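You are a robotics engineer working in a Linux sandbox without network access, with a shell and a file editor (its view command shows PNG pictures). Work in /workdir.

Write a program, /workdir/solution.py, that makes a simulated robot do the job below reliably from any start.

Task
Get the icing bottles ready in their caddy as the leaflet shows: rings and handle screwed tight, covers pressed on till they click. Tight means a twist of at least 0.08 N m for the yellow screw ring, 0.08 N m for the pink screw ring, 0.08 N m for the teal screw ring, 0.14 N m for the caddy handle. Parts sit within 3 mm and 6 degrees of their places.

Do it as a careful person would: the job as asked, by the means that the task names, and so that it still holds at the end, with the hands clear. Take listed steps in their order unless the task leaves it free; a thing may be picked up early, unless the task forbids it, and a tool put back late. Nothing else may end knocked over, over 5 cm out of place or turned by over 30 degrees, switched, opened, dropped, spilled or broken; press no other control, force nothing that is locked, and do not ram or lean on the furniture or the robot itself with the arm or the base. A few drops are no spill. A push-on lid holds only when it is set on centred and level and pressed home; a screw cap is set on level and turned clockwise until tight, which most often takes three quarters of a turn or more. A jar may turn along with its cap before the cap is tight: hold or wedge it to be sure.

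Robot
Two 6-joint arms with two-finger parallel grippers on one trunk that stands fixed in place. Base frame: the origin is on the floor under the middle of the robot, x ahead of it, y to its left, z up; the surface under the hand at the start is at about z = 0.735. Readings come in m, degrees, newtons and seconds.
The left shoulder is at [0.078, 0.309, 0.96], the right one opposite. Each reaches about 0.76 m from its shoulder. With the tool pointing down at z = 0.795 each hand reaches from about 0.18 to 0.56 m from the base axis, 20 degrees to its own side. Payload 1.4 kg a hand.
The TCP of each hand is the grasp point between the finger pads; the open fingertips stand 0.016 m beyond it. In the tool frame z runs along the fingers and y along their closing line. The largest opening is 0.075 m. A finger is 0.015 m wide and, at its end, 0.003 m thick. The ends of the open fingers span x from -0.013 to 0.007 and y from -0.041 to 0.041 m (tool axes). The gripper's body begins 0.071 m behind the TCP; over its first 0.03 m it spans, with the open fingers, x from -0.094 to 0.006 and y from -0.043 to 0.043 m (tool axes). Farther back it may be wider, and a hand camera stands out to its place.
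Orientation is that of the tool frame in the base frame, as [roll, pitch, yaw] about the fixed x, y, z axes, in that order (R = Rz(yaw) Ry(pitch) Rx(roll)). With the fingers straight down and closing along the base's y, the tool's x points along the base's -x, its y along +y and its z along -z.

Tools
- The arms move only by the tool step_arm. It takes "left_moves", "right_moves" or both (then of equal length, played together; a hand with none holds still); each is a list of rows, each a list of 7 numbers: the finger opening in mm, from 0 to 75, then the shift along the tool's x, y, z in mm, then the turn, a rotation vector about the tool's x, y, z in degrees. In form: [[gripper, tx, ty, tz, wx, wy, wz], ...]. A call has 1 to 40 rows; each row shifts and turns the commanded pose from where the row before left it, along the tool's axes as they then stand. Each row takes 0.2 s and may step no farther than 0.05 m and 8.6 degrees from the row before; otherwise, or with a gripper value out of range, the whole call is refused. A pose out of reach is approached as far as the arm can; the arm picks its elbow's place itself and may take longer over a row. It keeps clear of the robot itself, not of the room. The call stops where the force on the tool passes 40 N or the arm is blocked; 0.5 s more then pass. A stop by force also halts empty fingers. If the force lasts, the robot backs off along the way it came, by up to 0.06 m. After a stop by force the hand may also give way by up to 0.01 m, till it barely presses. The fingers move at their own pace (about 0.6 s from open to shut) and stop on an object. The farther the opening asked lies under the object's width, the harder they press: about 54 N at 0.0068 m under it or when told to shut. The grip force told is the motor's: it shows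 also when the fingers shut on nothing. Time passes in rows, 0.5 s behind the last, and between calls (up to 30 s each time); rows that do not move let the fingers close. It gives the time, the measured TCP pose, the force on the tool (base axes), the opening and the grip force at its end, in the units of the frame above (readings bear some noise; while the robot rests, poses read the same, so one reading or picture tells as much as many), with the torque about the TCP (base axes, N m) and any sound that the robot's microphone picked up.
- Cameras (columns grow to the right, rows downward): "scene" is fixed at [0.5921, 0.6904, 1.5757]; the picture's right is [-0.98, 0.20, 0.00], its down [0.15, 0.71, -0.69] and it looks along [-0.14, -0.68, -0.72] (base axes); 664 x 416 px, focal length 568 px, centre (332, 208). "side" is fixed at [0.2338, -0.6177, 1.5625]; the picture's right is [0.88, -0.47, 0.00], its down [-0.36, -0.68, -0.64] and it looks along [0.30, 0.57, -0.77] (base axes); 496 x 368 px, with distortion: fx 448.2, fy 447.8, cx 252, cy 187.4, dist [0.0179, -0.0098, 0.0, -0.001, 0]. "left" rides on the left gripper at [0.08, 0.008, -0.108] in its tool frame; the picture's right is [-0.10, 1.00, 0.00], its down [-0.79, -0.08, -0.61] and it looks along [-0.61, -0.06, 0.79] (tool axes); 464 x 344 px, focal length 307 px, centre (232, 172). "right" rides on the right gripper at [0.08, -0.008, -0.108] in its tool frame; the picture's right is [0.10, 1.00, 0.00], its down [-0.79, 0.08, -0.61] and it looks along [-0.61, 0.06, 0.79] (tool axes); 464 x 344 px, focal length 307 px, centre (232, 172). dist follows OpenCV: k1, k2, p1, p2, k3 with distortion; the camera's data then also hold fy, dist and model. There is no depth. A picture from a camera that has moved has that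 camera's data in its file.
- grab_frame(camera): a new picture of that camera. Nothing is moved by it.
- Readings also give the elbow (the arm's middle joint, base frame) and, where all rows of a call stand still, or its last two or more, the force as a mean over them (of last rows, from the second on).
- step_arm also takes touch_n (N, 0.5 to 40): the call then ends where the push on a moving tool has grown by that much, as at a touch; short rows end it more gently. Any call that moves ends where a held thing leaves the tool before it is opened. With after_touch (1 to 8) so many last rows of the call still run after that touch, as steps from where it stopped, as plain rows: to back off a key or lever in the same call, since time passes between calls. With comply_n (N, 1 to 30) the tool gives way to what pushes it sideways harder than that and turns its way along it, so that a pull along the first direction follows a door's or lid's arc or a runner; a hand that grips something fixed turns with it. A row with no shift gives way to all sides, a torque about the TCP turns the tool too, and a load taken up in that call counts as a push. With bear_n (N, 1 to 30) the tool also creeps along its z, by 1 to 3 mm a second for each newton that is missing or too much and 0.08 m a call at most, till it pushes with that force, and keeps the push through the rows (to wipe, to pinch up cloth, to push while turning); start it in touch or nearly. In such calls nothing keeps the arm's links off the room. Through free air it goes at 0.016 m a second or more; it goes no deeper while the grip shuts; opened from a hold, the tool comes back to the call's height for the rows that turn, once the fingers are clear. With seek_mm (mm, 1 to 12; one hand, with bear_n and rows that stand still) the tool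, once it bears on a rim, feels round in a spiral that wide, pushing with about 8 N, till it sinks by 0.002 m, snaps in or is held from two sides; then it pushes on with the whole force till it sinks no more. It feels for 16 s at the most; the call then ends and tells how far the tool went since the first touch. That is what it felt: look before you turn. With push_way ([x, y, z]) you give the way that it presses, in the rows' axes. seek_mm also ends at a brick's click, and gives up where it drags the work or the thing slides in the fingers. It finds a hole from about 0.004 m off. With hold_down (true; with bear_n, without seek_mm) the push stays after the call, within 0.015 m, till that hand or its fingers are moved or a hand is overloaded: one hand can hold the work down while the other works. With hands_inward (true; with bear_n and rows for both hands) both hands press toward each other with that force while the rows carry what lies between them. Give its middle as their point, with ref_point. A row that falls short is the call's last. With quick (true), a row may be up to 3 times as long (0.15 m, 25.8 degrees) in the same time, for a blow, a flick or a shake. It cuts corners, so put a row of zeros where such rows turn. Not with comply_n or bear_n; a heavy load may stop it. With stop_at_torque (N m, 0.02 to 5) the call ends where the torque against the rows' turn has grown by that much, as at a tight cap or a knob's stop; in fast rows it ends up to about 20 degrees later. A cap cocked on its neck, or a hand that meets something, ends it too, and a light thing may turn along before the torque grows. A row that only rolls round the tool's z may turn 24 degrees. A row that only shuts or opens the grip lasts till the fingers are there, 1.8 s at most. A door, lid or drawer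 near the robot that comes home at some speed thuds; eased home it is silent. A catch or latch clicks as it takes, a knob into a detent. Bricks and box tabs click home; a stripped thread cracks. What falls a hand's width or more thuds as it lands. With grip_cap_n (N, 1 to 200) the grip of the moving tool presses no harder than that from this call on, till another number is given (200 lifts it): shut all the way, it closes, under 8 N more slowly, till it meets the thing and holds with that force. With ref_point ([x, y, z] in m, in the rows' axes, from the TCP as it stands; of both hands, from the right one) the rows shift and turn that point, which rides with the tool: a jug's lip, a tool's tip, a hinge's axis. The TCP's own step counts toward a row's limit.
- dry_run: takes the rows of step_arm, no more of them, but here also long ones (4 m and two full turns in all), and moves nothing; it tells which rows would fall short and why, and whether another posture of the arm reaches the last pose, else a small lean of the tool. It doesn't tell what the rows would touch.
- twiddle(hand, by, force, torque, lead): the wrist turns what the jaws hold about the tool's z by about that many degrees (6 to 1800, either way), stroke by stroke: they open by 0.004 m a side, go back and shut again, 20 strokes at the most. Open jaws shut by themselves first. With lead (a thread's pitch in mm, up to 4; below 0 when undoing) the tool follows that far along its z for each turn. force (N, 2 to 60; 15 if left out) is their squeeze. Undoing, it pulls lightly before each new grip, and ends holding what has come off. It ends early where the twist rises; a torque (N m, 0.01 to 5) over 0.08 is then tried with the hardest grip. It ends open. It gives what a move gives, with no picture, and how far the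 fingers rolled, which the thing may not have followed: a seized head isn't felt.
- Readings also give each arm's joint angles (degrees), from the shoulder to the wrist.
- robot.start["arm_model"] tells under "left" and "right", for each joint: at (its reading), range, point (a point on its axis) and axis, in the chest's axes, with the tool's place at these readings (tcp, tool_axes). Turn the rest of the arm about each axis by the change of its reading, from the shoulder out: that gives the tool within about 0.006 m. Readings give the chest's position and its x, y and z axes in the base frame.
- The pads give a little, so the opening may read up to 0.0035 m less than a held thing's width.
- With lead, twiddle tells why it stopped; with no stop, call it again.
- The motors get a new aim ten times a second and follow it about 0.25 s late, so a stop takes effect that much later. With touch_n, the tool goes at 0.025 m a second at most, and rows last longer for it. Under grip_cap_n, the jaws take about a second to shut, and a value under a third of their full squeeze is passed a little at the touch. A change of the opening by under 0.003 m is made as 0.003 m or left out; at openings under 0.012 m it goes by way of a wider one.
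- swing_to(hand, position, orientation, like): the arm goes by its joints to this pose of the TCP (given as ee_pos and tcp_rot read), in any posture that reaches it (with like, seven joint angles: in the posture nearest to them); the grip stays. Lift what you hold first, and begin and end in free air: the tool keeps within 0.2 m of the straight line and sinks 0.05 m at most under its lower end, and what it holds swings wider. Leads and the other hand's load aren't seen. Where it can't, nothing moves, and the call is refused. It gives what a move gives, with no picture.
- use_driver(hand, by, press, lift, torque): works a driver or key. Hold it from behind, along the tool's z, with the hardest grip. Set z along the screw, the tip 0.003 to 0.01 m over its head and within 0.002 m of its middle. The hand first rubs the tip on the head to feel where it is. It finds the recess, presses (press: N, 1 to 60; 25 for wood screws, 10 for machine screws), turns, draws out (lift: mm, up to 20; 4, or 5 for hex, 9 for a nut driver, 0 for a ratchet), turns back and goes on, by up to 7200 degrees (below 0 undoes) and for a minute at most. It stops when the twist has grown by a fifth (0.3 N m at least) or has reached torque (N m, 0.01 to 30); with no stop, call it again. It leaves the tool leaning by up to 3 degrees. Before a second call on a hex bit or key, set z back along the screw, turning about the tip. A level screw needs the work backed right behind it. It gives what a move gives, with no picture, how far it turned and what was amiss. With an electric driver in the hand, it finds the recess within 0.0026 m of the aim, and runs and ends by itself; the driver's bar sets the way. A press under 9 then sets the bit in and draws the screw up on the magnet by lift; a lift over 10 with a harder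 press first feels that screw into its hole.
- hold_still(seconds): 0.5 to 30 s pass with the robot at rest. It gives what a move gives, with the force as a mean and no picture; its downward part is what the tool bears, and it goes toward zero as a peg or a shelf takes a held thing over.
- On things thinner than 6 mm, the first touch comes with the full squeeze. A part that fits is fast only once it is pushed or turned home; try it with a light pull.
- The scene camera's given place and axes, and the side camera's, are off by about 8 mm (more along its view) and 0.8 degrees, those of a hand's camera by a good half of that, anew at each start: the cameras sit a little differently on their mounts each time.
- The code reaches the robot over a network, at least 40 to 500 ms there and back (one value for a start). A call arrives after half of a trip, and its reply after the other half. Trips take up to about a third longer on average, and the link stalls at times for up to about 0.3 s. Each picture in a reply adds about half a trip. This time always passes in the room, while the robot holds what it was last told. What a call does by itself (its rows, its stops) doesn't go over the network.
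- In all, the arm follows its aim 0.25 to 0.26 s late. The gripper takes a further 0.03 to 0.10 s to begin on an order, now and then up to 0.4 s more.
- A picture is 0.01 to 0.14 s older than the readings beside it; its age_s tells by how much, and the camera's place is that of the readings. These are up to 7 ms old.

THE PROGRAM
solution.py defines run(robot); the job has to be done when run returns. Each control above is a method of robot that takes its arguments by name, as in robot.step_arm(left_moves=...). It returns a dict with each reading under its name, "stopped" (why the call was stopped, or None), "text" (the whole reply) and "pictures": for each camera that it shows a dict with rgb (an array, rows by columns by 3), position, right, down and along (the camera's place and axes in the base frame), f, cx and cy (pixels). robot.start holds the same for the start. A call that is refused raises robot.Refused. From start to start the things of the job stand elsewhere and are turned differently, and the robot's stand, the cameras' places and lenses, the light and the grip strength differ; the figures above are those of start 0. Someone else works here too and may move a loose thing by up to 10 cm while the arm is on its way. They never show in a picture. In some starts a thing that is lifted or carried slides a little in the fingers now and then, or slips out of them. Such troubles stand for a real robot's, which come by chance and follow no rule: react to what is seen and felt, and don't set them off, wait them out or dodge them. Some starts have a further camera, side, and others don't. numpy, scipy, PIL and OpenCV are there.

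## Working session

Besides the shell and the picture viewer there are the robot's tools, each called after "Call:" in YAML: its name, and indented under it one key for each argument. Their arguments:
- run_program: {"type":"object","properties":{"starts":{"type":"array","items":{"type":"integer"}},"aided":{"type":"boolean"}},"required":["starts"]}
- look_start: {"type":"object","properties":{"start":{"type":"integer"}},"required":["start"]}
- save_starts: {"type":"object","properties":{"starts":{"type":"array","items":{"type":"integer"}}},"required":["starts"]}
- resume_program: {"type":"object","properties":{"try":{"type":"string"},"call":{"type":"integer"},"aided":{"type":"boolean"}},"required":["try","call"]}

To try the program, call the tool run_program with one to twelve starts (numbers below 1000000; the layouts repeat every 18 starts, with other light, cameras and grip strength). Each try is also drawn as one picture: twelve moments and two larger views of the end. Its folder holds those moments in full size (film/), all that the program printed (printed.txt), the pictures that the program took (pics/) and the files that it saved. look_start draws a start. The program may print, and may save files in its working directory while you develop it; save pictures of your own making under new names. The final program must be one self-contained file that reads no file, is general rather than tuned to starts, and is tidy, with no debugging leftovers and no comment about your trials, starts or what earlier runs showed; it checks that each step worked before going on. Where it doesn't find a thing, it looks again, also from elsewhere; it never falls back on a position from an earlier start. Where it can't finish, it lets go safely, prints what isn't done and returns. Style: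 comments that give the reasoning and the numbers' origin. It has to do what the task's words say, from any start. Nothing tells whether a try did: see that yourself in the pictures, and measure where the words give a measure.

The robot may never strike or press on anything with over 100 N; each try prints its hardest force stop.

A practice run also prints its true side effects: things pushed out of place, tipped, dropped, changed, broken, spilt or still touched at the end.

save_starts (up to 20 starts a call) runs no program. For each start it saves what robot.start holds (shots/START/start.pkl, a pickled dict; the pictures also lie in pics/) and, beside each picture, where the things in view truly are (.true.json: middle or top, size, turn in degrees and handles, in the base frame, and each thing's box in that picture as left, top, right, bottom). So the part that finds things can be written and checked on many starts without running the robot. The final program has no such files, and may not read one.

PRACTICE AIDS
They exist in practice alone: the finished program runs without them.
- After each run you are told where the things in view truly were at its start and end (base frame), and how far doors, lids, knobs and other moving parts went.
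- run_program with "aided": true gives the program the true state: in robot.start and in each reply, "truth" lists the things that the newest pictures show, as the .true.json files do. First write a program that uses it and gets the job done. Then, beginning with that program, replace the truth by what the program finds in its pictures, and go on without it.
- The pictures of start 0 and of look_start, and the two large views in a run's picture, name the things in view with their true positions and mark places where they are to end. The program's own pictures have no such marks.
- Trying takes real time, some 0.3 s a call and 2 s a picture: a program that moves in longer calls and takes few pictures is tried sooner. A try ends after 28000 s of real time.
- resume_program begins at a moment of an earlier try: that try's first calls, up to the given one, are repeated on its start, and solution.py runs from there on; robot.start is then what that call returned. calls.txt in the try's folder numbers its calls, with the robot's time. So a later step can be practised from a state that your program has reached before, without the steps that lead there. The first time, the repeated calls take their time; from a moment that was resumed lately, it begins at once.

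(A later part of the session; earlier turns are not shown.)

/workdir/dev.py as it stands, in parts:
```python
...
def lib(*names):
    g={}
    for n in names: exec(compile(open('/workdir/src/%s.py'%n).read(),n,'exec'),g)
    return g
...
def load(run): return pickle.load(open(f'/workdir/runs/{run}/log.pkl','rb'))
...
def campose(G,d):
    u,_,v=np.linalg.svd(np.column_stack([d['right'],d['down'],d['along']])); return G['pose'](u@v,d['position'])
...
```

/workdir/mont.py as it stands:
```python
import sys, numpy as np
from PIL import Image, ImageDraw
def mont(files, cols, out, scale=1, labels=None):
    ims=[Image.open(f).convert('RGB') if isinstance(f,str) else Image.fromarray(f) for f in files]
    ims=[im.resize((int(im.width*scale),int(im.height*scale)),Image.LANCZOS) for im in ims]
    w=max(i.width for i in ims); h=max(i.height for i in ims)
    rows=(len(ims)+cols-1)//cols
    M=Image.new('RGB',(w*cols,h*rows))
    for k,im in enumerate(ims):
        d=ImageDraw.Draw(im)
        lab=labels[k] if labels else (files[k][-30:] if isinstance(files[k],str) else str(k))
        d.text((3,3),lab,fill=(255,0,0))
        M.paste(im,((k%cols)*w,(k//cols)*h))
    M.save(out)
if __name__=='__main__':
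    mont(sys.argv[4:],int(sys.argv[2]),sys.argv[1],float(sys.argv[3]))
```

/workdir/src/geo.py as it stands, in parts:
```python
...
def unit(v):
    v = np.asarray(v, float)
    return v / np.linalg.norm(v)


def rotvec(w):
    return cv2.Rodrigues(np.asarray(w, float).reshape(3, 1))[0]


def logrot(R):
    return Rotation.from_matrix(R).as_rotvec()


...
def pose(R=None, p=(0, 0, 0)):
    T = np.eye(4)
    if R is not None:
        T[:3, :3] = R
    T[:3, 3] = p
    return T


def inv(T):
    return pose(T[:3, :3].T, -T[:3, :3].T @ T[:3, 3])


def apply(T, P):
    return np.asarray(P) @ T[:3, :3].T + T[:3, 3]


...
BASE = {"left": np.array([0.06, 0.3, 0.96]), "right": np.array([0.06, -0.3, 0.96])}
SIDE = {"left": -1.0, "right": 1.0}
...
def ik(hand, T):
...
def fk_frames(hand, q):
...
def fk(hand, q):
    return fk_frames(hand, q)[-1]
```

```bash
cd /workdir && cat > g5.py <<'E'
from dev import *
from scipy.optimize import least_squares
G=lib('geo','fit0'); globals().update(G)
recs=pickle.load(open('tmp/recs.pkl','rb'))
np.set_printoptions(precision=2)
CAD={12:(0.332,0.055),1:(0.44,0.035),3:(0.427,0.005),7:(0.44,-0.065)}
def cam_in_tool(h):
    sg=1 if h=='right' else -1
    along=unit([-0.6093,0.0595*sg,0.7907]); right=unit([0.0975*sg,0.9952,0]); right=unit(right-along*(right@along))
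    return pose(np.column_stack([right,np.cross(along,right),along]),(0.08,-0.008*sg,-0.108))
def tw(x): return pose(rotvec(np.array(x[3:6])*DEG),np.array(x[:3])*MM)
def grav(h,q):
    F=fk_frames(h,q); s=SIDE[h]
    axes=[F[0][:3,2]*s,F[1][:3,1],F[2][:3,1],F[3][:3,1],-s*F[4][:3,0],-s*F[5][:3,2]]
    coms=[(1,1.4,(0,0,0.13)),(2,1.0,(0.12,0,0.05)),(3,0.45,(0,0,-0.05)),(4,0.4,(0,0,-0.01)),(5,0.6,(-0.005,0,-0.08))]
    return np.array([sum(np.cross(apply(F[k],c)-F[j][:3,3],(0,0,-9.8*m))@axes[j] for k,m,c in coms if k>=j) for j in range(6)])
for s in (12,1,3,7):
 for h in ('left','right'):
  R=[r for r in recs if r['s']==s and r['h']==h and r['tag']=='rand' and r['sc']>0.7]
  for r in R:
      r['qq']=ik(h,r['read']); r['g']=grav(h,r['qq']); r['dir']=np.clip((ik(h,r['cmd'])-r['qq'])/(0.3*DEG),-1,1)
  c=np.r_[CAD[s],0.76]
  def res(x,mode,prior=True):
    out=[]
    for r in R:
        q=r['qq']+x[:6]*DEG
        if 'g' in mode: q=q+x[12:18]*DEG*r['g']
        if 'b' in mode: q=q-x[18:24]*DEG*r['dir']
        T=tw(np.r_[x[24:26],0,0,0,x[26]])@fk(h,q)@tw(x[6:12])@cam_in_tool(h)
        if 'B' in mode: T=pose(p=BASE[h])@tw(x[27:33])@pose(p=-BASE[h])@T
        E=T@inv(r['true'])
        out.append(np.r_[(apply(E,c)-c)/MM,logrot(E[:3,:3])/DEG*4])
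    out=np.array(out)
    if not prior: return out
    return np.r_[out.ravel(),x[:6]/3,x[6:9]/5,x[9:12]/4,x[12:18]/0.5,x[18:24]/0.5,x[24:26]/0.5,x[26]/0.05,x[27:30]/5,x[30:33]/1]
  print('==',s,h,len(R))
  for mode in ('','gb','gbB'):
    x=least_squares(res,np.zeros(33),args=(mode,),loss='soft_l1').x; o=res(x,mode,False)
    print(mode,'rms',o.std(0)/[1,1,1,4,4,4],'off',x[:6],'mount',x[6:12])
    if mode=='gbB': print('     g',x[12:18],'b',x[18:24],'B',x[27:33])
E
time python3 g5.py
```

```text
== 12 left 32
 rms [3.58 3.09 1.97 0.52 0.54 1.76] off [-0.87 -0.2  -0.14 -1.23 -1.58  1.04] mount [-8.17 -2.43 10.44  0.2  -0.26 -0.77]
gb rms [2.58 2.57 1.58 0.42 0.38 1.46] off [-0.16 -4.24  2.76 -3.28 -1.25  1.3 ] mount [-9.51 -1.91  5.59  0.62 -0.13 -1.42]
gbB rms [2.61 2.73 0.93 0.4  0.45 1.26] off [ 0.32 -2.9   0.62 -2.85 -2.73  1.29] mount [-8.98 -0.67  4.13  0.77 -0.2  -2.03]
     g [-0.    0.16  0.34 -0.46 -0.28 -0.01] b [ 0.27  0.01  0.03 -0.27 -0.08 -0.8 ] B [-0.04  6.36 -3.    1.55 -0.95 -0.04]
== 12 right 36
 rms [2.15 2.71 1.27 0.41 0.37 1.2 ] off [-0.2   0.09 -0.86  1.51  0.76 -1.41] mount [-2.06 -2.57  6.43  0.06  0.13 -1.19]
gb rms [1.62 1.75 0.96 0.28 0.31 1.08] off [ 0.04 -0.24 -1.87  0.9   0.93 -1.45] mount [-1.97 -3.74  3.97 -0.12  0.1  -0.85]
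gbB rms [1.55 1.75 1.06 0.28 0.3  1.04] off [-0.44 -0.24 -2.2   1.44  1.25 -1.65] mount [-1.63 -3.62  2.31 -0.21  0.08 -1.17]
     g [-0.    0.08  0.34 -0.12  0.18  0.02] b [ 0.19  0.13  0.1  -0.22 -0.13 -0.52] B [-2.27  4.82 -4.43  0.68 -0.18 -0.05]
== 1 left 35
 rms [1.   1.21 0.86 0.18 0.2  0.63] off [-0.24  0.36  0.06  1.81  1.03  0.66] mount [ 2.98 -4.05 -1.67  0.56 -0.12  0.38]
gb rms [0.73 1.06 0.64 0.17 0.2  0.53] off [-0.31  0.95 -2.44  1.81  1.08  0.63] mount [ 3.25 -3.85 -2.54  0.58 -0.08  0.4 ]
gbB rms [0.64 0.85 0.33 0.16 0.21 0.48] off [ 0.3   0.15 -0.51  1.79  0.45  0.91] mount [ 3.67 -4.35 -3.09  0.67 -0.09  0.05]
     g [-0.    0.03  0.21  0.12 -0.11 -0.01] b [ 0.17  0.08  0.02 -0.    0.06 -0.22] B [ 9.01  2.75 -2.91  0.37 -0.93 -0.03]
== 1 right 36
 rms [1.19 1.17 0.92 0.17 0.18 0.64] off [-0.22  0.61  0.03  0.49  0.3   0.09] mount [ 4.08 -0.81 -6.33 -0.04 -0.71  0.58]
gb rms [0.89 0.74 0.81 0.16 0.18 0.51] off [-0.31  0.41 -0.24  0.43  0.27  0.02] mount [ 4.8  -0.92 -5.99 -0.02 -0.69  0.49]
gbB rms [0.75 0.77 0.52 0.15 0.18 0.47] off [ 0.03  0.65 -0.47  0.29 -0.53  0.27] mount [ 4.71 -0.61 -6.93 -0.09 -0.65  0.8 ]
     g [ 0.    0.01  0.12  0.2  -0.11 -0.01] b [ 0.21  0.05  0.01 -0.06  0.06 -0.15] B [ 3.23 -3.13 -0.29 -0.66 -0.76  0.  ]
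== 3 left 36
 rms [3.88 3.2  1.78 0.54 0.59 1.68] off [ 0.03  0.51 -1.28  1.46  1.05  1.23] mount [ 4.66 -1.58 -3.38  0.22 -0.52 -1.33]
gb rms [2.9  2.16 1.5  0.42 0.42 1.23] off [ 0.08  0.06 -0.02  1.09  1.21  1.21] mount [ 5.24 -1.46 -4.74  0.37 -0.55 -1.36]
gbB rms [2.68 2.08 1.38 0.4  0.43 1.17] off [ 0.31  1.87 -1.62  2.28  0.62  1.29] mount [  3.36  -1.16 -10.06   0.59  -0.28  -1.68]
     g [-0.    0.01 -0.15  0.44 -0.46 -0.01] b [ 0.25  0.03  0.06 -0.33 -0.14 -0.95] B [ -0.33   3.79 -12.62  -0.16  -1.73  -0.03]
== 3 right 33
 rms [3.6  4.01 2.31 0.57 0.62 1.05] off [-0.78  1.64 -3.15  5.27  2.28  0.04] mount [-0.6   3.57  6.98 -0.44 -0.22 -1.45]
gb rms [2.77 2.98 2.13 0.49 0.43 0.62] off [-0.46  2.82 -3.1   4.24  2.11 -0.05] mount [-1.43  1.96  0.78 -0.12 -0.19 -1.02]
gbB rms [2.66 2.95 2.11 0.46 0.38 0.63] off [ 0.    0.85 -0.03  4.07  2.04  0.09] mount [-0.66  1.84 -1.2  -0.23 -0.15 -0.71]
     g [ 0.    0.06 -0.11 -0.46  0.05 -0.01] b [ 0.31  0.08  0.03 -0.4  -0.13 -0.8 ] B [ 9.95  3.05 -5.48  0.46 -0.87  0.  ]
== 7 left 36
 rms [2.96 2.49 2.18 0.42 0.5  0.88] off [-0.08  0.07 -0.3   0.3  -0.11  0.04] mount [-1.31  0.4   5.78 -0.15 -0.34 -0.27]
gb rms [1.96 1.99 1.95 0.35 0.35 0.48] off [ 0.05 -1.12  1.02 -0.68  0.16  0.08] mount [-0.69  0.16  4.46  0.05 -0.18 -0.22]
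gbB rms [2.05 2.01 1.33 0.31 0.36 0.49] off [ 0.18  1.35  0.34 -0.39 -0.7   0.19] mount [-1.61  0.34  3.6   0.2  -0.03 -0.51]
     g [ 0.    0.03 -0.14  0.93 -0.77 -0.02] b [ 0.1   0.05  0.07 -0.26 -0.13 -0.78] B [-0.2   3.84 -2.8  -0.21 -1.87 -0.02]
== 7 right 36
 rms [3.77 3.76 1.97 0.52 0.66 1.06] off [-0.61  0.33 -1.86  4.29  0.36  0.6 ] mount [-2.73  3.41 10.82 -0.25 -0.27 -0.35]
gb rms [3.52 2.03 1.61 0.42 0.58 0.49] off [-0.77  1.6  -4.64  3.78  0.41  0.5 ] mount [-2.58  3.18  6.59 -0.36 -0.07 -0.45]
gbB rms [3.36 2.01 1.49 0.36 0.55 0.47] off [ 0.28  0.77 -1.81  4.22 -0.28  0.99] mount [-3.8   3.74 -0.88 -0.35  0.03  0.2 ]
     g [-0.    0.06  0.18 -0.53 -0.15 -0.01] b [ 0.26  0.07  0.09 -0.29 -0.22 -0.73] B [ 12.53  -3.97 -13.97   0.26  -2.09   0.03]
real	1m1.692s
user	1m1.800s
sys	0m0.028s
```

```bash
cd /workdir && python3 - <<'E'
import re
s=open('g5.py').read()
s=s.replace("  for r in R:\n      r['qq']=ik(h,r['read'])","""  st=load('005_start%d'%s)[0][2]
  M0=inv(pose(Rotation.from_euler('xyz',st[h+'_tcp_rot'],degrees=True).as_matrix(),st[h+'_ee_pos']))@campose(G,st['pictures'][h])
  dd=np.array([np.degrees(ik(h,r['C']@inv(M0))-ik(h,r['read'])) for r in R]); print('creep mean',dd.mean(0),'sd',dd.std(0))
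  for r in R:
      r['qq']=ik(h,r['C']@inv(M0))""").replace("@cam_in_tool(h)","@M0").replace("('','gb','gbB')","('','g','gb','gbB')")
open('g5.py','w').write(s)
E
time python3 g5.py
```

```text
creep mean [-0.07 -0.03  0.03  0.06  0.03 -0.02] sd [0.06 0.06 0.16 0.69 0.47 0.87]
== 12 left 32
 rms [1.07 1.36 0.97 0.21 0.25 1.36] off [-1.23  0.07  0.67 -2.4  -1.74  0.86] mount [-9.   -1.61  5.95  0.02 -0.15 -0.81]
g rms [1.16 1.21 0.99 0.22 0.26 1.34] off [-0.69 -2.47  1.48 -2.95 -1.69  1.04] mount [-8.9  -1.49  5.55  0.13 -0.12 -1.17]
gb rms [0.94 0.62 1.02 0.18 0.23 1.33] off [-0.69 -2.37  1.12 -2.84 -1.62  1.09] mount [-8.94 -1.75  5.81  0.17 -0.12 -1.13]
gbB rms [0.57 0.57 0.44 0.16 0.25 1.16] off [-0.31 -1.71  0.65 -2.55 -2.74  1.08] mount [-8.47 -0.72  4.58  0.34 -0.23 -1.6 ]
     g [-0.    0.08  0.13  0.25 -0.19 -0.02] b [0.18 0.04 0.02 0.05 0.12 0.05] B [-5.03  4.85 -2.    1.51 -0.41  0.03]
creep mean [-0.18  0.17 -0.16  0.15 -0.05 -0.3 ] sd [0.06 0.18 0.31 0.55 0.37 0.99]
== 12 right 36
 rms [1.15 1.02 0.68 0.19 0.18 0.98] off [ 0.25  0.13  0.68 -0.12  0.88 -1.55] mount [-2.   -4.64 -0.77 -0.06 -0.03 -0.77]
g rms [1.09 1.01 0.64 0.18 0.18 0.98] off [ 0.23 -0.24  0.01  0.1   0.9  -1.55] mount [-1.88 -4.51  0.72 -0.09 -0.04 -0.8 ]
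gb rms [0.63 0.65 0.42 0.14 0.15 0.95] off [ 0.23 -0.5  -0.74  0.17  0.94 -1.59] mount [-2.23 -4.49  1.24 -0.14 -0.09 -0.85]
gbB rms [0.63 0.61 0.47 0.14 0.14 0.93] off [ 0.17 -0.59 -0.43  0.21  1.06 -1.6 ] mount [-2.08 -4.31  1.07 -0.13 -0.08 -0.91]
     g [0.   0.09 0.22 0.5  0.83 0.02] b [0.16 0.07 0.   0.07 0.13 0.18] B [ 0.69  1.73 -0.85  0.43 -0.17  0.02]
creep mean [-0.06  0.12 -0.2   0.18 -0.02 -0.07] sd [0.05 0.1  0.19 0.28 0.13 0.43]
== 1 left 35
 rms [1.72 1.35 1.02 0.18 0.25 0.45] off [-0.17  0.4   0.43  1.36  1.03  0.64] mount [ 3.31 -3.67 -3.08  0.6  -0.13  0.34]
g rms [1.7  1.31 0.88 0.18 0.25 0.42] off [-0.31  1.6   0.69  1.09  1.14  0.56] mount [ 3.32 -3.41 -5.06  0.68  0.04  0.41]
gb rms [1.31 0.98 0.7  0.15 0.18 0.44] off [-0.29  0.96 -1.42  1.73  1.04  0.59] mount [ 3.56 -3.7  -2.36  0.54 -0.15  0.44]
gbB rms [1.09 0.67 0.5  0.13 0.17 0.38] off [0.49 0.05 0.31 1.64 0.32 0.99] mount [ 3.96 -4.6  -2.56  0.59 -0.15 -0.01]
     g [-0.    0.03  0.06  0.39  0.02 -0.01] b [ 0.14  0.08 -0.01  0.12  0.15  0.09] B [ 9.52  4.56 -2.24  0.53 -0.82 -0.05]
creep mean [-0.11  0.04 -0.11  0.08 -0.06 -0.08] sd [0.1  0.11 0.14 0.35 0.25 0.41]
== 1 right 36
 rms [1.75 1.36 1.35 0.28 0.27 0.58] off [-0.13  0.67  0.85 -0.33  0.24 -0.02] mount [  3.88  -1.48 -10.15   0.06  -0.78   0.68]
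g rms [1.69 1.39 1.31 0.27 0.26 0.59] off [-0.14  0.89  2.19 -0.26  0.21 -0.02] mount [ 3.89 -1.43 -9.64  0.08 -0.83  0.65]
gb rms [1.3  0.6  0.95 0.18 0.2  0.5 ] off [-0.18 -0.05 -0.68  0.31  0.27 -0.  ] mount [ 4.73 -1.35 -6.49  0.1  -0.78  0.66]
gbB rms [1.2  0.66 0.51 0.18 0.18 0.46] off [ 0.08 -0.33 -1.31  0.31 -0.61  0.25] mount [ 4.61 -1.   -7.21  0.03 -0.82  0.97]
     g [-0.    0.03  0.29  0.48  0.18 -0.  ] b [0.2  0.11 0.04 0.15 0.21 0.17] B [ 2.51 -3.45  0.06 -1.25 -0.2   0.01]
creep mean [-0.09  0.19 -0.16  0.15  0.01 -0.02] sd [0.09 0.24 0.3  0.77 0.45 1.21]
== 3 left 36
 rms [0.86 0.92 0.85 0.14 0.19 1.14] off [ 0.92  0.59  0.13 -0.37  0.98  1.36] mount [ 3.69 -0.43 -9.32  0.03 -0.29 -2.29]
g rms [0.89 0.9  0.86 0.13 0.21 1.13] off [ 0.86  0.24  0.23 -0.53  1.03  1.29] mount [ 3.83 -0.2  -9.75  0.09 -0.27 -2.32]
gb rms [0.59 0.64 0.64 0.12 0.15 1.14] off [ 0.78  0.01 -0.6  -0.22  0.98  1.37] mount [ 4.09 -0.64 -8.46  0.06 -0.32 -2.15]
gbB rms [0.46 0.49 0.28 0.12 0.15 1.07] off [ 1.39  0.4  -0.76  0.07  0.32  1.72] mount [  3.52  -1.03 -10.12   0.12  -0.25  -2.54]
     g [ 0.    0.01  0.11  0.06 -0.07 -0.01] b [ 0.15  0.07  0.03  0.07  0.11 -0.01] B [ 4.09 11.05 -3.86  0.61 -0.66 -0.14]
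creep mean [-0.16 -0.05  0.18 -0.07 -0.08 -0.18] sd [0.15 0.17 0.32 0.79 0.55 1.04]
== 3 right 33
 rms [0.91 0.99 1.04 0.19 0.14 0.32] off [0.16 1.05 0.07 2.65 2.16 0.02] mount [-1.62  1.13 -3.21 -0.11 -0.26 -0.52]
g rms [0.85 1.05 0.91 0.22 0.16 0.32] off [-0.26  2.92 -2.73  3.28  2.01 -0.11] mount [-1.71  1.29 -2.4   0.02 -0.32 -0.83]
gb rms [0.67 0.64 0.61 0.21 0.14 0.28] off [-0.18  2.48 -2.94  3.56  2.04 -0.03] mount [-2.04  1.61 -0.7  -0.02 -0.35 -0.83]
gbB rms [0.44 0.53 0.39 0.16 0.08 0.29] off [ 0.12  0.57 -0.37  3.38  1.59  0.04] mount [-1.42  1.2  -2.7  -0.18 -0.35 -0.51]
     g [-0.    0.02  0.05  0.44  0.33 -0.  ] b [ 0.2   0.07 -0.01  0.05  0.12  0.07] B [ 8.84  2.65 -4.05 -0.33 -0.58  0.01]
creep mean [ 0.1   0.19 -0.39  0.22  0.03  0.14] sd [0.1  0.19 0.23 0.62 0.53 0.87]
== 7 left 36
 rms [1.58 1.44 1.41 0.27 0.26 0.37] off [-0.12  0.3   0.96 -1.18 -0.04 -0.05] mount [-2.21  0.77 -0.58 -0.03 -0.28 -0.29]
g rms [1.62 1.44 1.37 0.26 0.27 0.37] off [-0.07 -0.56  0.87 -1.33 -0.   -0.03] mount [-2.07  0.78 -0.17 -0.   -0.24 -0.33]
gb rms [0.87 0.79 1.25 0.2  0.18 0.32] off [-0.11 -0.34 -0.05 -0.96 -0.12  0.01] mount [-1.55  0.48  0.19 -0.09 -0.34 -0.25]
gbB rms [0.73 0.67 0.51 0.18 0.14 0.3 ] off [-0.12  1.07 -0.63 -0.96 -0.95  0.06] mount [-2.12  0.86  0.35  0.15 -0.35 -0.53]
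     g [ 0.   -0.01  0.16  0.07  0.26 -0.01] b [ 0.2   0.07 -0.01  0.09  0.22  0.08] B [-1.95  3.23  1.04  0.8  -0.87  0.01]
creep mean [ 0.08 -0.21  0.2  -0.08 -0.01  0.03] sd [0.14 0.21 0.31 0.93 0.61 0.91]
== 7 right 36
 rms [1.57 1.15 1.13 0.26 0.24 0.32] off [-0.04  0.18  1.17  1.44  0.23  0.62] mount [-3.56  2.31 -1.16 -0.13 -0.2   0.06]
g rms [1.47 1.28 1.   0.27 0.21 0.32] off [-0.4   1.19 -2.02  2.18  0.13  0.47] mount [-3.28  2.21  1.63 -0.07 -0.22 -0.15]
gb rms [0.98 0.7  0.65 0.18 0.18 0.28] off [-0.45  1.4  -0.98  2.26  0.22  0.49] mount [-3.17  2.51  1.08 -0.19 -0.22 -0.23]
gbB rms [0.8  0.55 0.42 0.16 0.17 0.23] off [ 0.15  0.22  1.41  1.94 -0.43  0.78] mount [-3.14  2.69 -1.18 -0.21 -0.22  0.18]
     g [-0.    0.01 -0.14  0.51  0.04 -0.01] b [0.2  0.09 0.01 0.13 0.19 0.07] B [12.51 -2.   -2.76 -0.56 -0.65  0.02]
real	1m4.220s
user	1m4.061s
sys	0m0.303s
```

```bash
cd /workdir && python3 - <<'E'
s=open('g5.py').read()
s=s.replace("        if 'g' in mode","        if 's' in mode: q=q+x[33:39]*DEG*(r['qq']-qm)\n        if 'c' in mode: q=q+x[39:45]*DEG*(r['qq']-qm)**2\n        if 'g' in mode")
s=s.replace("x[30:33]/1]","x[30:33]/1,x[33:45]/3]").replace("np.zeros(33)","np.zeros(45)").replace("('','g','gb','gbB')","('bs','bsc')").replace("  c=np.r_[CAD","  qm=np.mean([r['qq'] for r in R],0)\n  c=np.r_[CAD")
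s=s.replace("if mode=='gbB': print('     g',x[12:18],'b',x[18:24],'B',x[27:33])","print('     s',x[33:39],'c',x[39:45],'b',x[18:24])").replace("print('creep mean',dd.mean(0),'sd',dd.std(0))","").replace("x[26]/0.05","x[26]/0.3")
s=s.replace("T=tw(np.r_[x[24:26],0,0,0,x[26]])@fk","T=pose(p=c)@tw(np.r_[x[24:26],0,0,0,x[26]])@pose(p=-c)@fk")
open('g6.py','w').write(s)
E
time python3 g6.py
```

```text
== 12 left 32
bs rms [1.44 0.73 1.11 0.19 0.21 1.09] off [-0.45 -0.67  3.03 -4.07 -1.52  1.1 ] mount [-9.05 -1.84 -0.45  0.16 -0.23 -1.11]
     s [-1.35 -0.6  -1.74 -1.14 -0.42  0.58] c [0. 0. 0. 0. 0. 0.] b [0.13 0.08 0.03 0.05 0.18 0.16]
bsc rms [1.26 0.69 0.93 0.22 0.25 1.05] off [-0.17 -0.92  3.05 -3.83 -1.34  1.24] mount [-9.13 -1.73  0.89  0.24 -0.27 -1.39]
     s [-1.14 -0.22 -1.47 -1.13 -0.84  1.14] c [-2.07 -0.19 -0.12 -0.33 -3.06 -0.51] b [0.13 0.06 0.01 0.04 0.18 0.13]
== 12 right 36
bs rms [0.78 0.82 0.42 0.13 0.17 0.79] off [ 0.05 -0.71  0.54  0.7   0.87 -1.73] mount [-2.76 -4.76  5.18 -0.22  0.1  -0.98]
     s [ 1.23  0.71  0.07 -0.85  0.3  -0.64] c [0. 0. 0. 0. 0. 0.] b [ 0.17  0.06 -0.01  0.05  0.11  0.07]
bsc rms [0.77 0.8  0.44 0.13 0.17 0.81] off [ 0.05 -0.74  0.5   0.77  0.88 -1.75] mount [-2.86 -4.71  5.62 -0.21  0.11 -1.01]
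     s [ 1.15  0.76  0.12 -0.87  0.16 -0.7 ] c [-0.91 -0.24  0.02  0.01 -0.79  0.28] b [ 0.17  0.06 -0.02  0.05  0.11  0.07]
== 1 left 35
bs rms [1.38 0.72 0.74 0.15 0.18 0.3 ] off [-0.4   1.3  -0.7   1.69  0.93  0.89] mount [ 4.05 -4.67 -3.92  0.34 -0.17  0.15]
     s [-0.76 -0.4  -0.09 -0.19  0.25  0.32] c [0. 0. 0. 0. 0. 0.] b [ 0.11  0.08 -0.    0.11  0.13  0.16]
bsc rms [1.3  0.71 0.72 0.15 0.19 0.28] off [-0.38  1.29 -0.71  1.74  0.99  0.93] mount [ 4.04 -4.76 -3.85  0.37 -0.17  0.11]
     s [-0.79 -0.26  0.13 -0.03  0.19  0.31] c [-0.48  0.61 -0.33 -0.52 -0.71 -0.14] b [ 0.12  0.07 -0.01  0.1   0.13  0.16]
== 1 right 36
bs rms [1.21 0.66 0.94 0.16 0.19 0.44] off [-0.22  0.47 -0.34  1.21  0.25  0.1 ] mount [ 4.85 -1.05 -4.05  0.17 -0.88  0.7 ]
     s [ 0.52  0.36 -0.12 -1.   -0.31  0.5 ] c [0. 0. 0. 0. 0. 0.] b [0.21 0.11 0.03 0.13 0.21 0.16]
bsc rms [1.14 0.71 0.88 0.17 0.18 0.44] off [-0.2   0.45 -0.39  1.31  0.33  0.16] mount [ 4.74 -0.97 -3.54  0.14 -0.94  0.79]
     s [ 0.62  0.35 -0.13 -1.02 -0.52  0.58] c [-1.88 -0.22 -0.01  0.51 -1.97 -0.31] b [0.21 0.1  0.02 0.12 0.21 0.19]
== 3 left 36
bs rms [0.76 0.58 0.76 0.15 0.15 1.04] off [ 0.37  0.33  0.78 -0.5   0.98  1.75] mount [  4.91  -1.22 -10.8   -0.09  -0.53  -2.45]
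     s [-0.35 -0.39 -0.85 -0.84 -0.25  1.11] c [0. 0. 0. 0. 0. 0.] b [0.15 0.07 0.01 0.06 0.12 0.16]
bsc rms [0.62 0.61 0.71 0.17 0.19 0.86] off [ 0.44  0.06  0.75 -0.25  1.08  1.91] mount [ 4.78 -1.29 -8.69 -0.04 -0.5  -2.69]
     s [-0.2  -0.11 -0.67 -0.89 -0.39  1.09] c [-2.52 -0.34 -0.1   0.56 -1.28 -0.81] b [0.15 0.07 0.   0.05 0.11 0.15]
== 3 right 33
bs rms [0.73 0.59 0.66 0.21 0.15 0.28] off [-0.19  2.35 -1.77  3.22  2.07 -0.03] mount [-1.8   1.68 -3.55 -0.06 -0.3  -0.86]
     s [-0.63 -0.74  0.04  0.09  0.26 -0.05] c [0. 0. 0. 0. 0. 0.] b [ 0.2   0.05 -0.    0.06  0.12  0.04]
bsc rms [0.71 0.58 0.63 0.21 0.16 0.28] off [-0.21  2.36 -1.59  3.    2.06 -0.05] mount [-1.86  1.68 -4.52 -0.06 -0.29 -0.89]
     s [-0.7  -0.82 -0.01  0.18  0.36 -0.08] c [ 0.61  0.71 -0.28  0.21  0.39  0.09] b [ 0.2   0.05 -0.    0.06  0.12  0.04]
== 7 left 36
bs rms [0.86 0.76 1.2  0.2  0.15 0.32] off [-0.16 -0.08  1.02 -0.8  -0.1  -0.03] mount [-1.84  0.54  1.78 -0.05 -0.34 -0.21]
     s [ 0.56 -0.11 -0.8  -1.25  0.05  0.14] c [0. 0. 0. 0. 0. 0.] b [ 0.19  0.07 -0.02  0.06  0.22  0.11]
bsc rms [0.8  0.79 1.18 0.19 0.15 0.32] off [-0.17 -0.08  0.88 -0.63 -0.1  -0.04] mount [-1.76  0.53  2.71 -0.06 -0.36 -0.2 ]
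     s [ 0.63 -0.1  -0.72 -1.25 -0.04  0.15] c [ 0.2  -0.71 -0.19  1.03  0.24  0.  ] b [ 0.19  0.07 -0.02  0.06  0.22  0.11]
== 7 right 36
bs rms [1.13 0.62 0.72 0.18 0.21 0.19] off [-0.65  1.98 -1.61  2.45  0.17  0.6 ] mount [-2.87  2.77  0.01 -0.1  -0.2  -0.14]
     s [-0.94 -0.6   0.19  0.12  0.36  0.07] c [0. 0. 0. 0. 0. 0.] b [0.17 0.1  0.01 0.16 0.2  0.12]
bsc rms [1.08 0.6  0.78 0.18 0.21 0.18] off [-0.64  1.98 -1.59  2.45  0.18  0.61] mount [-2.89  2.77 -0.01 -0.1  -0.21 -0.12]
     s [-0.97 -0.59  0.21  0.1   0.29  0.08] c [-0.15  0.02 -0.2   0.17 -0.15 -0.02] b [0.17 0.1  0.01 0.15 0.2  0.13]
real	0m37.112s
user	0m55.822s
sys	0m0.325s
```

```bash
cd /workdir && python3 - <<'E'
s=open('g5.py').read()
s=s[:s.index("for s in (12,1,3,7):")]
open('g5base.py','w').write(s)
E
cat > g7.py <<'E'
from g5base import *
for s in (12,1,3,7):
 for h in ('left','right'):
  R=[r for r in recs if r['s']==s and r['h']==h and r['tag']=='rand' and r['sc']>0.7]
  st=load('005_start%d'%s)[0][2]
  M0=inv(pose(Rotation.from_euler('xyz',st[h+'_tcp_rot'],degrees=True).as_matrix(),st[h+'_ee_pos']))@campose(G,st['pictures'][h])
  for r in R:
      r['qq']=ik(h,r['C']@inv(M0)); r['g']=grav(h,r['qq']); r['dir']=np.clip((ik(h,r['cmd'])-r['qq'])/(0.3*DEG),-1,1)
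  c=np.r_[CAD[s],0.76]
  def res(x,prior=True):
    out=[]
    for r in R:
        T=fk(h,r['qq']+x[:6]*DEG-x[9:15]*DEG*r['dir'])@tw(np.r_[0,0,0,x[6:9]])@M0
        out.append(logrot(T[:3,:3]@r['true'][:3,:3].T)/DEG)
    out=np.array(out)
    return np.r_[out.ravel()/0.2,x[:9]/5,x[9:]/0.3] if prior else out
  x=least_squares(res,np.zeros(15)).x; o=res(x,False)
  print(s,h,o.std(0),x[:9],x[9:])
  if (s,h) in((12,'left'),(3,'left')):
    for r,e in sorted(zip(R,o),key=lambda t:t[0]['qq'][5]):
        T=r['true']@inv(M0); P=r['C']@inv(M0)
        print('  ',np.degrees(r['qq']).round(),e,'tcp err',(T[:3,3]-P[:3,3])*1000,'rot',logrot(T[:3,:3]@P[:3,:3].T)/DEG,'%.2f'%r['sc'])
E
python3 g7.py
```

```text
12 left [0.2  0.3  1.25] [-0.24 -0.65 -0.66 -0.66 -1.38  0.98  0.51 -0.15 -0.98] [ 0.51  0.17  0.26  0.2   0.04 -0.1 ]
   [ 14. -12. 129.  48.  61. -88.] [0.12 0.19 1.14] tcp err [-1.8  -9.83  2.05] rot [-2.02 -0.19 -0.5 ] 0.85
   [ 31.  12. 105.  55.  71. -88.] [0.39 0.12 2.59] tcp err [-7.6  -9.82 -3.77] rot [-2.36  0.21 -0.7 ] 0.77
   [ 13.  12. 101.  60.  62. -87.] [0.07 0.59 0.82] tcp err [ -3.21 -12.41   1.88] rot [-1.97 -0.78  0.24] 0.76
   [  6.  12. 106.  59.  57. -77.] [0.02 0.25 1.2 ] tcp err [  2.69 -10.52   1.86] rot [-1.8  -0.64  0.65] 0.85
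   [ 14.  -7. 126.  48.  61. -76.] [-0.32 -0.06  1.06] tcp err [ -0.23 -11.38   2.08] rot [-1.74 -0.36 -0.16] 0.87
   [ 47.  25.  78.  80.  94. -72.] [ 0.13 -0.19 -1.38] tcp err [-10.6   -8.6  -12.83] rot [-2.56  0.22  3.42] 0.81
   [ 49.  32.  70.  82.  93. -59.] [-0.09 -0.63 -0.87] tcp err [ -7.43  -9.11 -13.24] rot [-2.36  0.71  3.6 ] 0.80
   [ 35.  11.  96.  66.  83. -53.] [ 0.12 -0.03 -0.24] tcp err [ -5.96 -12.75  -7.43] rot [-2.7  -0.01  2.38] 0.83
   [ 47.  23.  81.  80.  94. -49.] [-0.    0.05 -0.59] tcp err [ -7.84  -9.34 -13.5 ] rot [-2.36 -0.    3.27] 0.74
   [ 28.  -4. 113.  55.  84. -48.] [0.04 0.46 1.4 ] tcp err [  0.35 -10.66  -4.86] rot [-2.72 -0.51 -0.27] 0.77
   [ 37.  19.  91.  68.  87. -46.] [-0.2   0.17 -0.62] tcp err [ -4.66 -10.34  -9.73] rot [-2.2  -0.25  3.12] 0.74
   [ 33.  13.  88.  74.  85. -45.] [ 0.06 -0.02 -0.93] tcp err [ -4.38 -13.39  -8.43] rot [-2.71 -0.21  2.56] 0.82
   [ 32.   3. 114.  55.  81. -43.] [-0.21  0.27  1.99] tcp err [ 1.78 -9.06 -5.56] rot [-2.38 -0.43 -0.02] 0.73
   [ 24.  -4. 123.  42.  73. -43.] [-0.29  0.12  1.12] tcp err [  1.7  -11.82  -0.72] rot [-2.24 -0.13 -0.25] 0.86
   [ 35.  25.  81.  71.  87. -39.] [-0.23  0.12 -0.68] tcp err [ -3.28 -10.71  -9.28] rot [-2.27 -0.27  3.11] 0.74
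   [ 37.  22.  82.  77.  89. -37.] [ 0.21  0.1  -0.96] tcp err [ -3.14 -10.72 -11.41] rot [-2.83 -0.45  3.37] 0.73
   [ 33.  11. 108.  54.  80. -36.] [-0.09  0.6   2.32] tcp err [ 0.85 -9.44 -6.16] rot [-2.31 -0.34 -0.02] 0.86
   [ 49.  30.  78.  76.  91. -35.] [-0.06 -0.18 -0.66] tcp err [ -5.45  -9.78 -12.42] rot [-2.27  0.5   3.42] 0.72
   [ 38.  10. 104.  60.  80. -35.] [-0.15  0.34 -0.98] tcp err [ -3.16 -11.49  -7.07] rot [-2.23 -0.05  3.22] 0.85
   [ 41.  13.  95.  68.  87. -33.] [-0.5   0.13 -0.4 ] tcp err [ -5.39 -12.26  -9.73] rot [-2.38 -0.29  3.03] 0.77
   [ 43.  10. 104.  61.  86. -33.] [-0.25  0.06 -0.96] tcp err [ -5.21 -12.32  -8.76] rot [-2.45  0.12  3.32] 0.76
   [ 36.   8. 111.  47.  82. -32.] [-0.22  0.39  2.67] tcp err [ -1.03 -10.68  -5.48] rot [-2.49 -0.14 -0.75] 0.95
   [ 28.  -3. 114.  54.  84. -27.] [-0.27  0.07  1.49] tcp err [ 4.05 -9.96 -4.18] rot [-2.7  -0.6   0.31] 0.82
   [ 34.  10.  99.  63.  84. -23.] [-0.04  0.33 -0.93] tcp err [ -2.42 -12.52  -7.37] rot [-2.62 -0.32  2.58] 0.84
   [ 36.  29.  74.  82.  89. -21.] [-0.06  0.15 -1.26] tcp err [ -1.24 -12.34 -12.02] rot [-2.6  -0.72  3.35] 0.78
   [36. 18. 86. 73. 88. -4.] [-0.15  0.25 -0.73] tcp err [ -0.64 -10.97  -9.53] rot [-2.76 -0.75  2.5 ] 0.86
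   [39. 26. 85. 68. 87. -3.] [-0.07 -0.37 -0.68] tcp err [ 1.98 -8.13 -9.59] rot [-2.66  0.2   3.19] 0.82
   [39. 24. 89. 63. 90.  2.] [-0.33 -0.13 -0.67] tcp err [ 2.49 -8.43 -8.6 ] rot [-2.7  -0.3   3.05] 0.84
   [38. 34. 73. 78. 83. 20.] [-0.34  0.25 -1.33] tcp err [  3.73  -6.65 -11.42] rot [-2.22 -0.99  3.28] 0.79
   [34. 37. 74. 78. 83. 34.] [-0.21 -0.1  -1.03] tcp err [  5.95  -1.28 -12.19] rot [-2.06 -0.83  3.79] 0.86
   [32. 37. 72. 78. 83. 55.] [-0.49 -0.58 -1.35] tcp err [  6.26  -0.43 -10.2 ] rot [-1.58 -0.4   3.35] 0.81
   [40. 26. 82. 72. 91. 71.] [-0.34 -0.53 -0.56] tcp err [ 5.83  0.62 -8.7 ] rot [-2.23 -0.29  3.34] 0.90
12 right [0.18 0.17 0.92] [-0.95  0.32  0.32  0.32  0.92 -1.6  -0.05 -0.24 -1.6 ] [0.07 0.05 0.02 0.1  0.15 0.24]
1 left [0.15 0.16 0.43] [ 0.85  0.73  0.73  0.73  1.08  0.57  0.44 -0.14 -0.57] [ 0.11  0.01 -0.03  0.12  0.09  0.07]
1 right [0.19 0.21 0.46] [-0.02  0.39  0.39  0.39  0.4   0.41  0.03 -0.72  0.41] [ 0.42  0.08 -0.01  0.11  0.24  0.19]
3 left [0.14 0.15 1.12] [ 2.21  0.06  0.06  0.06  1.07  2.21  0.01 -0.19 -2.21] [ 0.06  0.03 -0.02  0.07  0.08 -0.07]
   [ 31.  36.  73.  63.  74. -85.] [-0.02 -0.03  2.02] tcp err [0.58 7.36 2.75] rot [1.13 1.01 0.03] 1.11
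   [ 20.   7. 112.  40.  64. -79.] [-0.01  0.14  0.96] tcp err [ 0.85 11.48  2.07] rot [0.23 1.86 0.79] 1.10
   [ 17.  32.  72.  65.  65. -78.] [0.12 0.07 1.35] tcp err [2.22 7.07 3.61] rot [0.73 1.6  0.47] 1.10
   [ 12.  33.  79.  62.  58. -68.] [0.24 0.29 0.86] tcp err [1.52 9.54 1.94] rot [0.97 2.07 0.84] 1.14
   [ 19.  13. 106.  47.  60. -68.] [-0.18  0.26  0.87] tcp err [ 0.8  12.28  2.99] rot [0.93 2.   0.82] 1.06
   [ 12.  -2. 125.  36.  63. -57.] [0.08 0.26 0.52] tcp err [-0.12 13.12  2.54] rot [-0.09  1.94  1.24] 1.12
   [ 35.  44.  51.  81.  86. -44.] [ 0.19 -0.06 -1.38] tcp err [-4.04  7.11  4.68] rot [ 0.35 -0.06  3.63] 0.94
   [ 28.  19.  89.  58.  85. -43.] [0.15 0.08 1.93] tcp err [ 0.42 10.23  3.61] rot [0.03 0.36 0.39] 1.06
   [ 27.  -2. 121.  38.  73. -43.] [0.07 0.17 0.63] tcp err [-1.49 13.82  2.72] rot [-0.17  1.44  1.45] 1.11
   [ 26.  16. 101.  43.  73. -40.] [-0.24  0.16  1.46] tcp err [-1.55 10.42  4.1 ] rot [0.3  1.35 0.76] 1.01
   [ 40.  32.  73.  70.  88. -33.] [-0.1  -0.07 -0.84] tcp err [-5.59  6.46  4.9 ] rot [ 0.71 -0.29  3.03] 0.90
   [ 36.  35.  68.  72.  81. -33.] [-0.05  0.   -0.82] tcp err [-5.42  6.6   3.82] rot [1.09 0.26 3.01] 0.92
   [ 38.  36.  60.  78.  88. -33.] [-0.    0.1  -0.34] tcp err [-6.31  4.96  4.67] rot [ 0.42 -0.45  2.67] 1.01
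   [ 32.  36.  74.  63.  80. -32.] [-0.11 -0.04 -0.34] tcp err [-4.86  6.77  3.92] rot [1.   0.47 2.55] 0.90
   [ 34.  28.  83.  54.  83. -30.] [-0.14  0.02 -0.07] tcp err [-5.25  9.42  3.71] rot [0.39 0.5  2.51] 1.02
   [ 25.  10. 104.  44.  76. -25.] [-0.21  0.06  1.37] tcp err [-1.85  9.51  4.1 ] rot [-0.1   1.19  0.9 ] 1.02
   [ 28.  19.  90.  58.  85. -22.] [0.13 0.05 1.68] tcp err [-1.16  9.03  4.56] rot [0.1  0.22 0.65] 1.04
   [ 24.  -9. 127.  30.  78. -21.] [-0.06  0.1   0.81] tcp err [-3.15 11.43  2.39] rot [-0.86  1.47  1.31] 1.07
   [ 36.  27.  83.  61.  84. -12.] [-0.11 -0.16 -0.52] tcp err [-5.16  6.35  4.39] rot [0.55 0.34 2.95] 0.93
   [40. 36. 62. 73. 88. -8.] [-0.15  0.11 -0.65] tcp err [-7.2   5.58  4.1 ] rot [ 0.34 -0.29  3.09] 1.19
   [42. 37. 67. 69. 93. -6.] [-0.28  0.26 -1.12] tcp err [-6.94  5.33  4.13] rot [ 0.38 -0.95  3.41] 1.11
   [ 34.  13. 103.  47.  86.  -4.] [0.   0.04 1.43] tcp err [-3.47  9.68  3.61] rot [-0.25  0.33  1.  ] 1.11
   [41. 27. 80. 62. 95. -1.] [-0.22 -0.07 -1.11] tcp err [-9.56  2.44  4.06] rot [ 0.07 -0.31  3.29] 1.06
   [43. 24. 74. 70. 97.  3.] [-0.23  0.18 -0.71] tcp err [-10.39   2.36   2.39] rot [-0.11 -0.58  2.84] 1.13
   [35. 39. 53. 80. 93.  3.] [-0.18 -0.04 -0.91] tcp err [-7.71  2.36  4.36] rot [ 0.36 -0.6   3.17] 1.14
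   [42. 27. 81. 63. 92.  5.] [-0.18  0.03 -1.44] tcp err [-7.51  3.64  3.73] rot [ 0.26 -0.44  3.73] 1.01
   [41. 37. 59. 79. 94.  6.] [-0.12  0.08 -0.59] tcp err [-8.55  2.29  3.18] rot [ 0.47 -0.91  2.87] 1.10
   [45. 42. 55. 80. 93. 16.] [-0.03  0.3  -1.13] tcp err [-8.06  3.79  3.65] rot [ 0.44 -1.14  3.47] 1.05
   [38. 27. 81. 62. 90. 20.] [-0.07  0.11 -0.81] tcp err [-7.36  3.87  3.21] rot [ 0.23 -0.32  3.27] 1.08
   [41. 36. 60. 78. 92. 23.] [ 0.05  0.23 -1.32] tcp err [-8.78  2.03  3.08] rot [ 0.45 -0.84  3.49] 1.09
   [44. 35. 71. 70. 92. 28.] [-0.05  0.15 -0.97] tcp err [-7.38  4.15  2.32] rot [ 0.6  -0.76  3.34] 1.09
   [42. 49. 47. 79. 93. 31.] [-0.09  0.05 -1.08] tcp err [-8.24  1.56  3.68] rot [ 0.64 -0.85  3.36] 1.10
   [33. 45. 50. 81. 90. 34.] [-0.04 -0.09 -1.15] tcp err [-4.49 -0.04  4.39] rot [ 0.67 -0.46  3.54] 1.02
   [38. 34. 66. 77. 94. 61.] [-0.01 -0.28 -1.27] tcp err [-4.42 -0.59  3.37] rot [ 0.66 -0.43  3.64] 1.06
   [ 47.  33.  75.  65. 100.  77.] [-0.23 -0.24  1.37] tcp err [-8.05  1.95  2.59] rot [ 0.26 -0.62  0.88] 1.02
   [48. 39. 66. 72. 99. 83.] [-0.34 -0.27  1.34] tcp err [-7.75  1.71  1.67] rot [ 0.57 -0.76  0.94] 1.07
3 right [0.15 0.1  0.27] [ 0.08  1.28  1.28  1.28  2.2  -0.3  -0.18 -0.36 -0.3 ] [ 0.22 -0.03 -0.02  0.05  0.12  0.06]
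7 left [0.18 0.14 0.32] [-0.2   0.04  0.04  0.04  0.11  0.11  0.08 -0.35 -0.11] [ 0.22  0.07 -0.09  0.09  0.23  0.1 ]
7 right [0.17 0.15 0.27] [ 0.52  0.93  0.93  0.93  0.31  0.58 -0.1  -0.22  0.58] [0.21 0.1  0.03 0.18 0.17 0.04]
```

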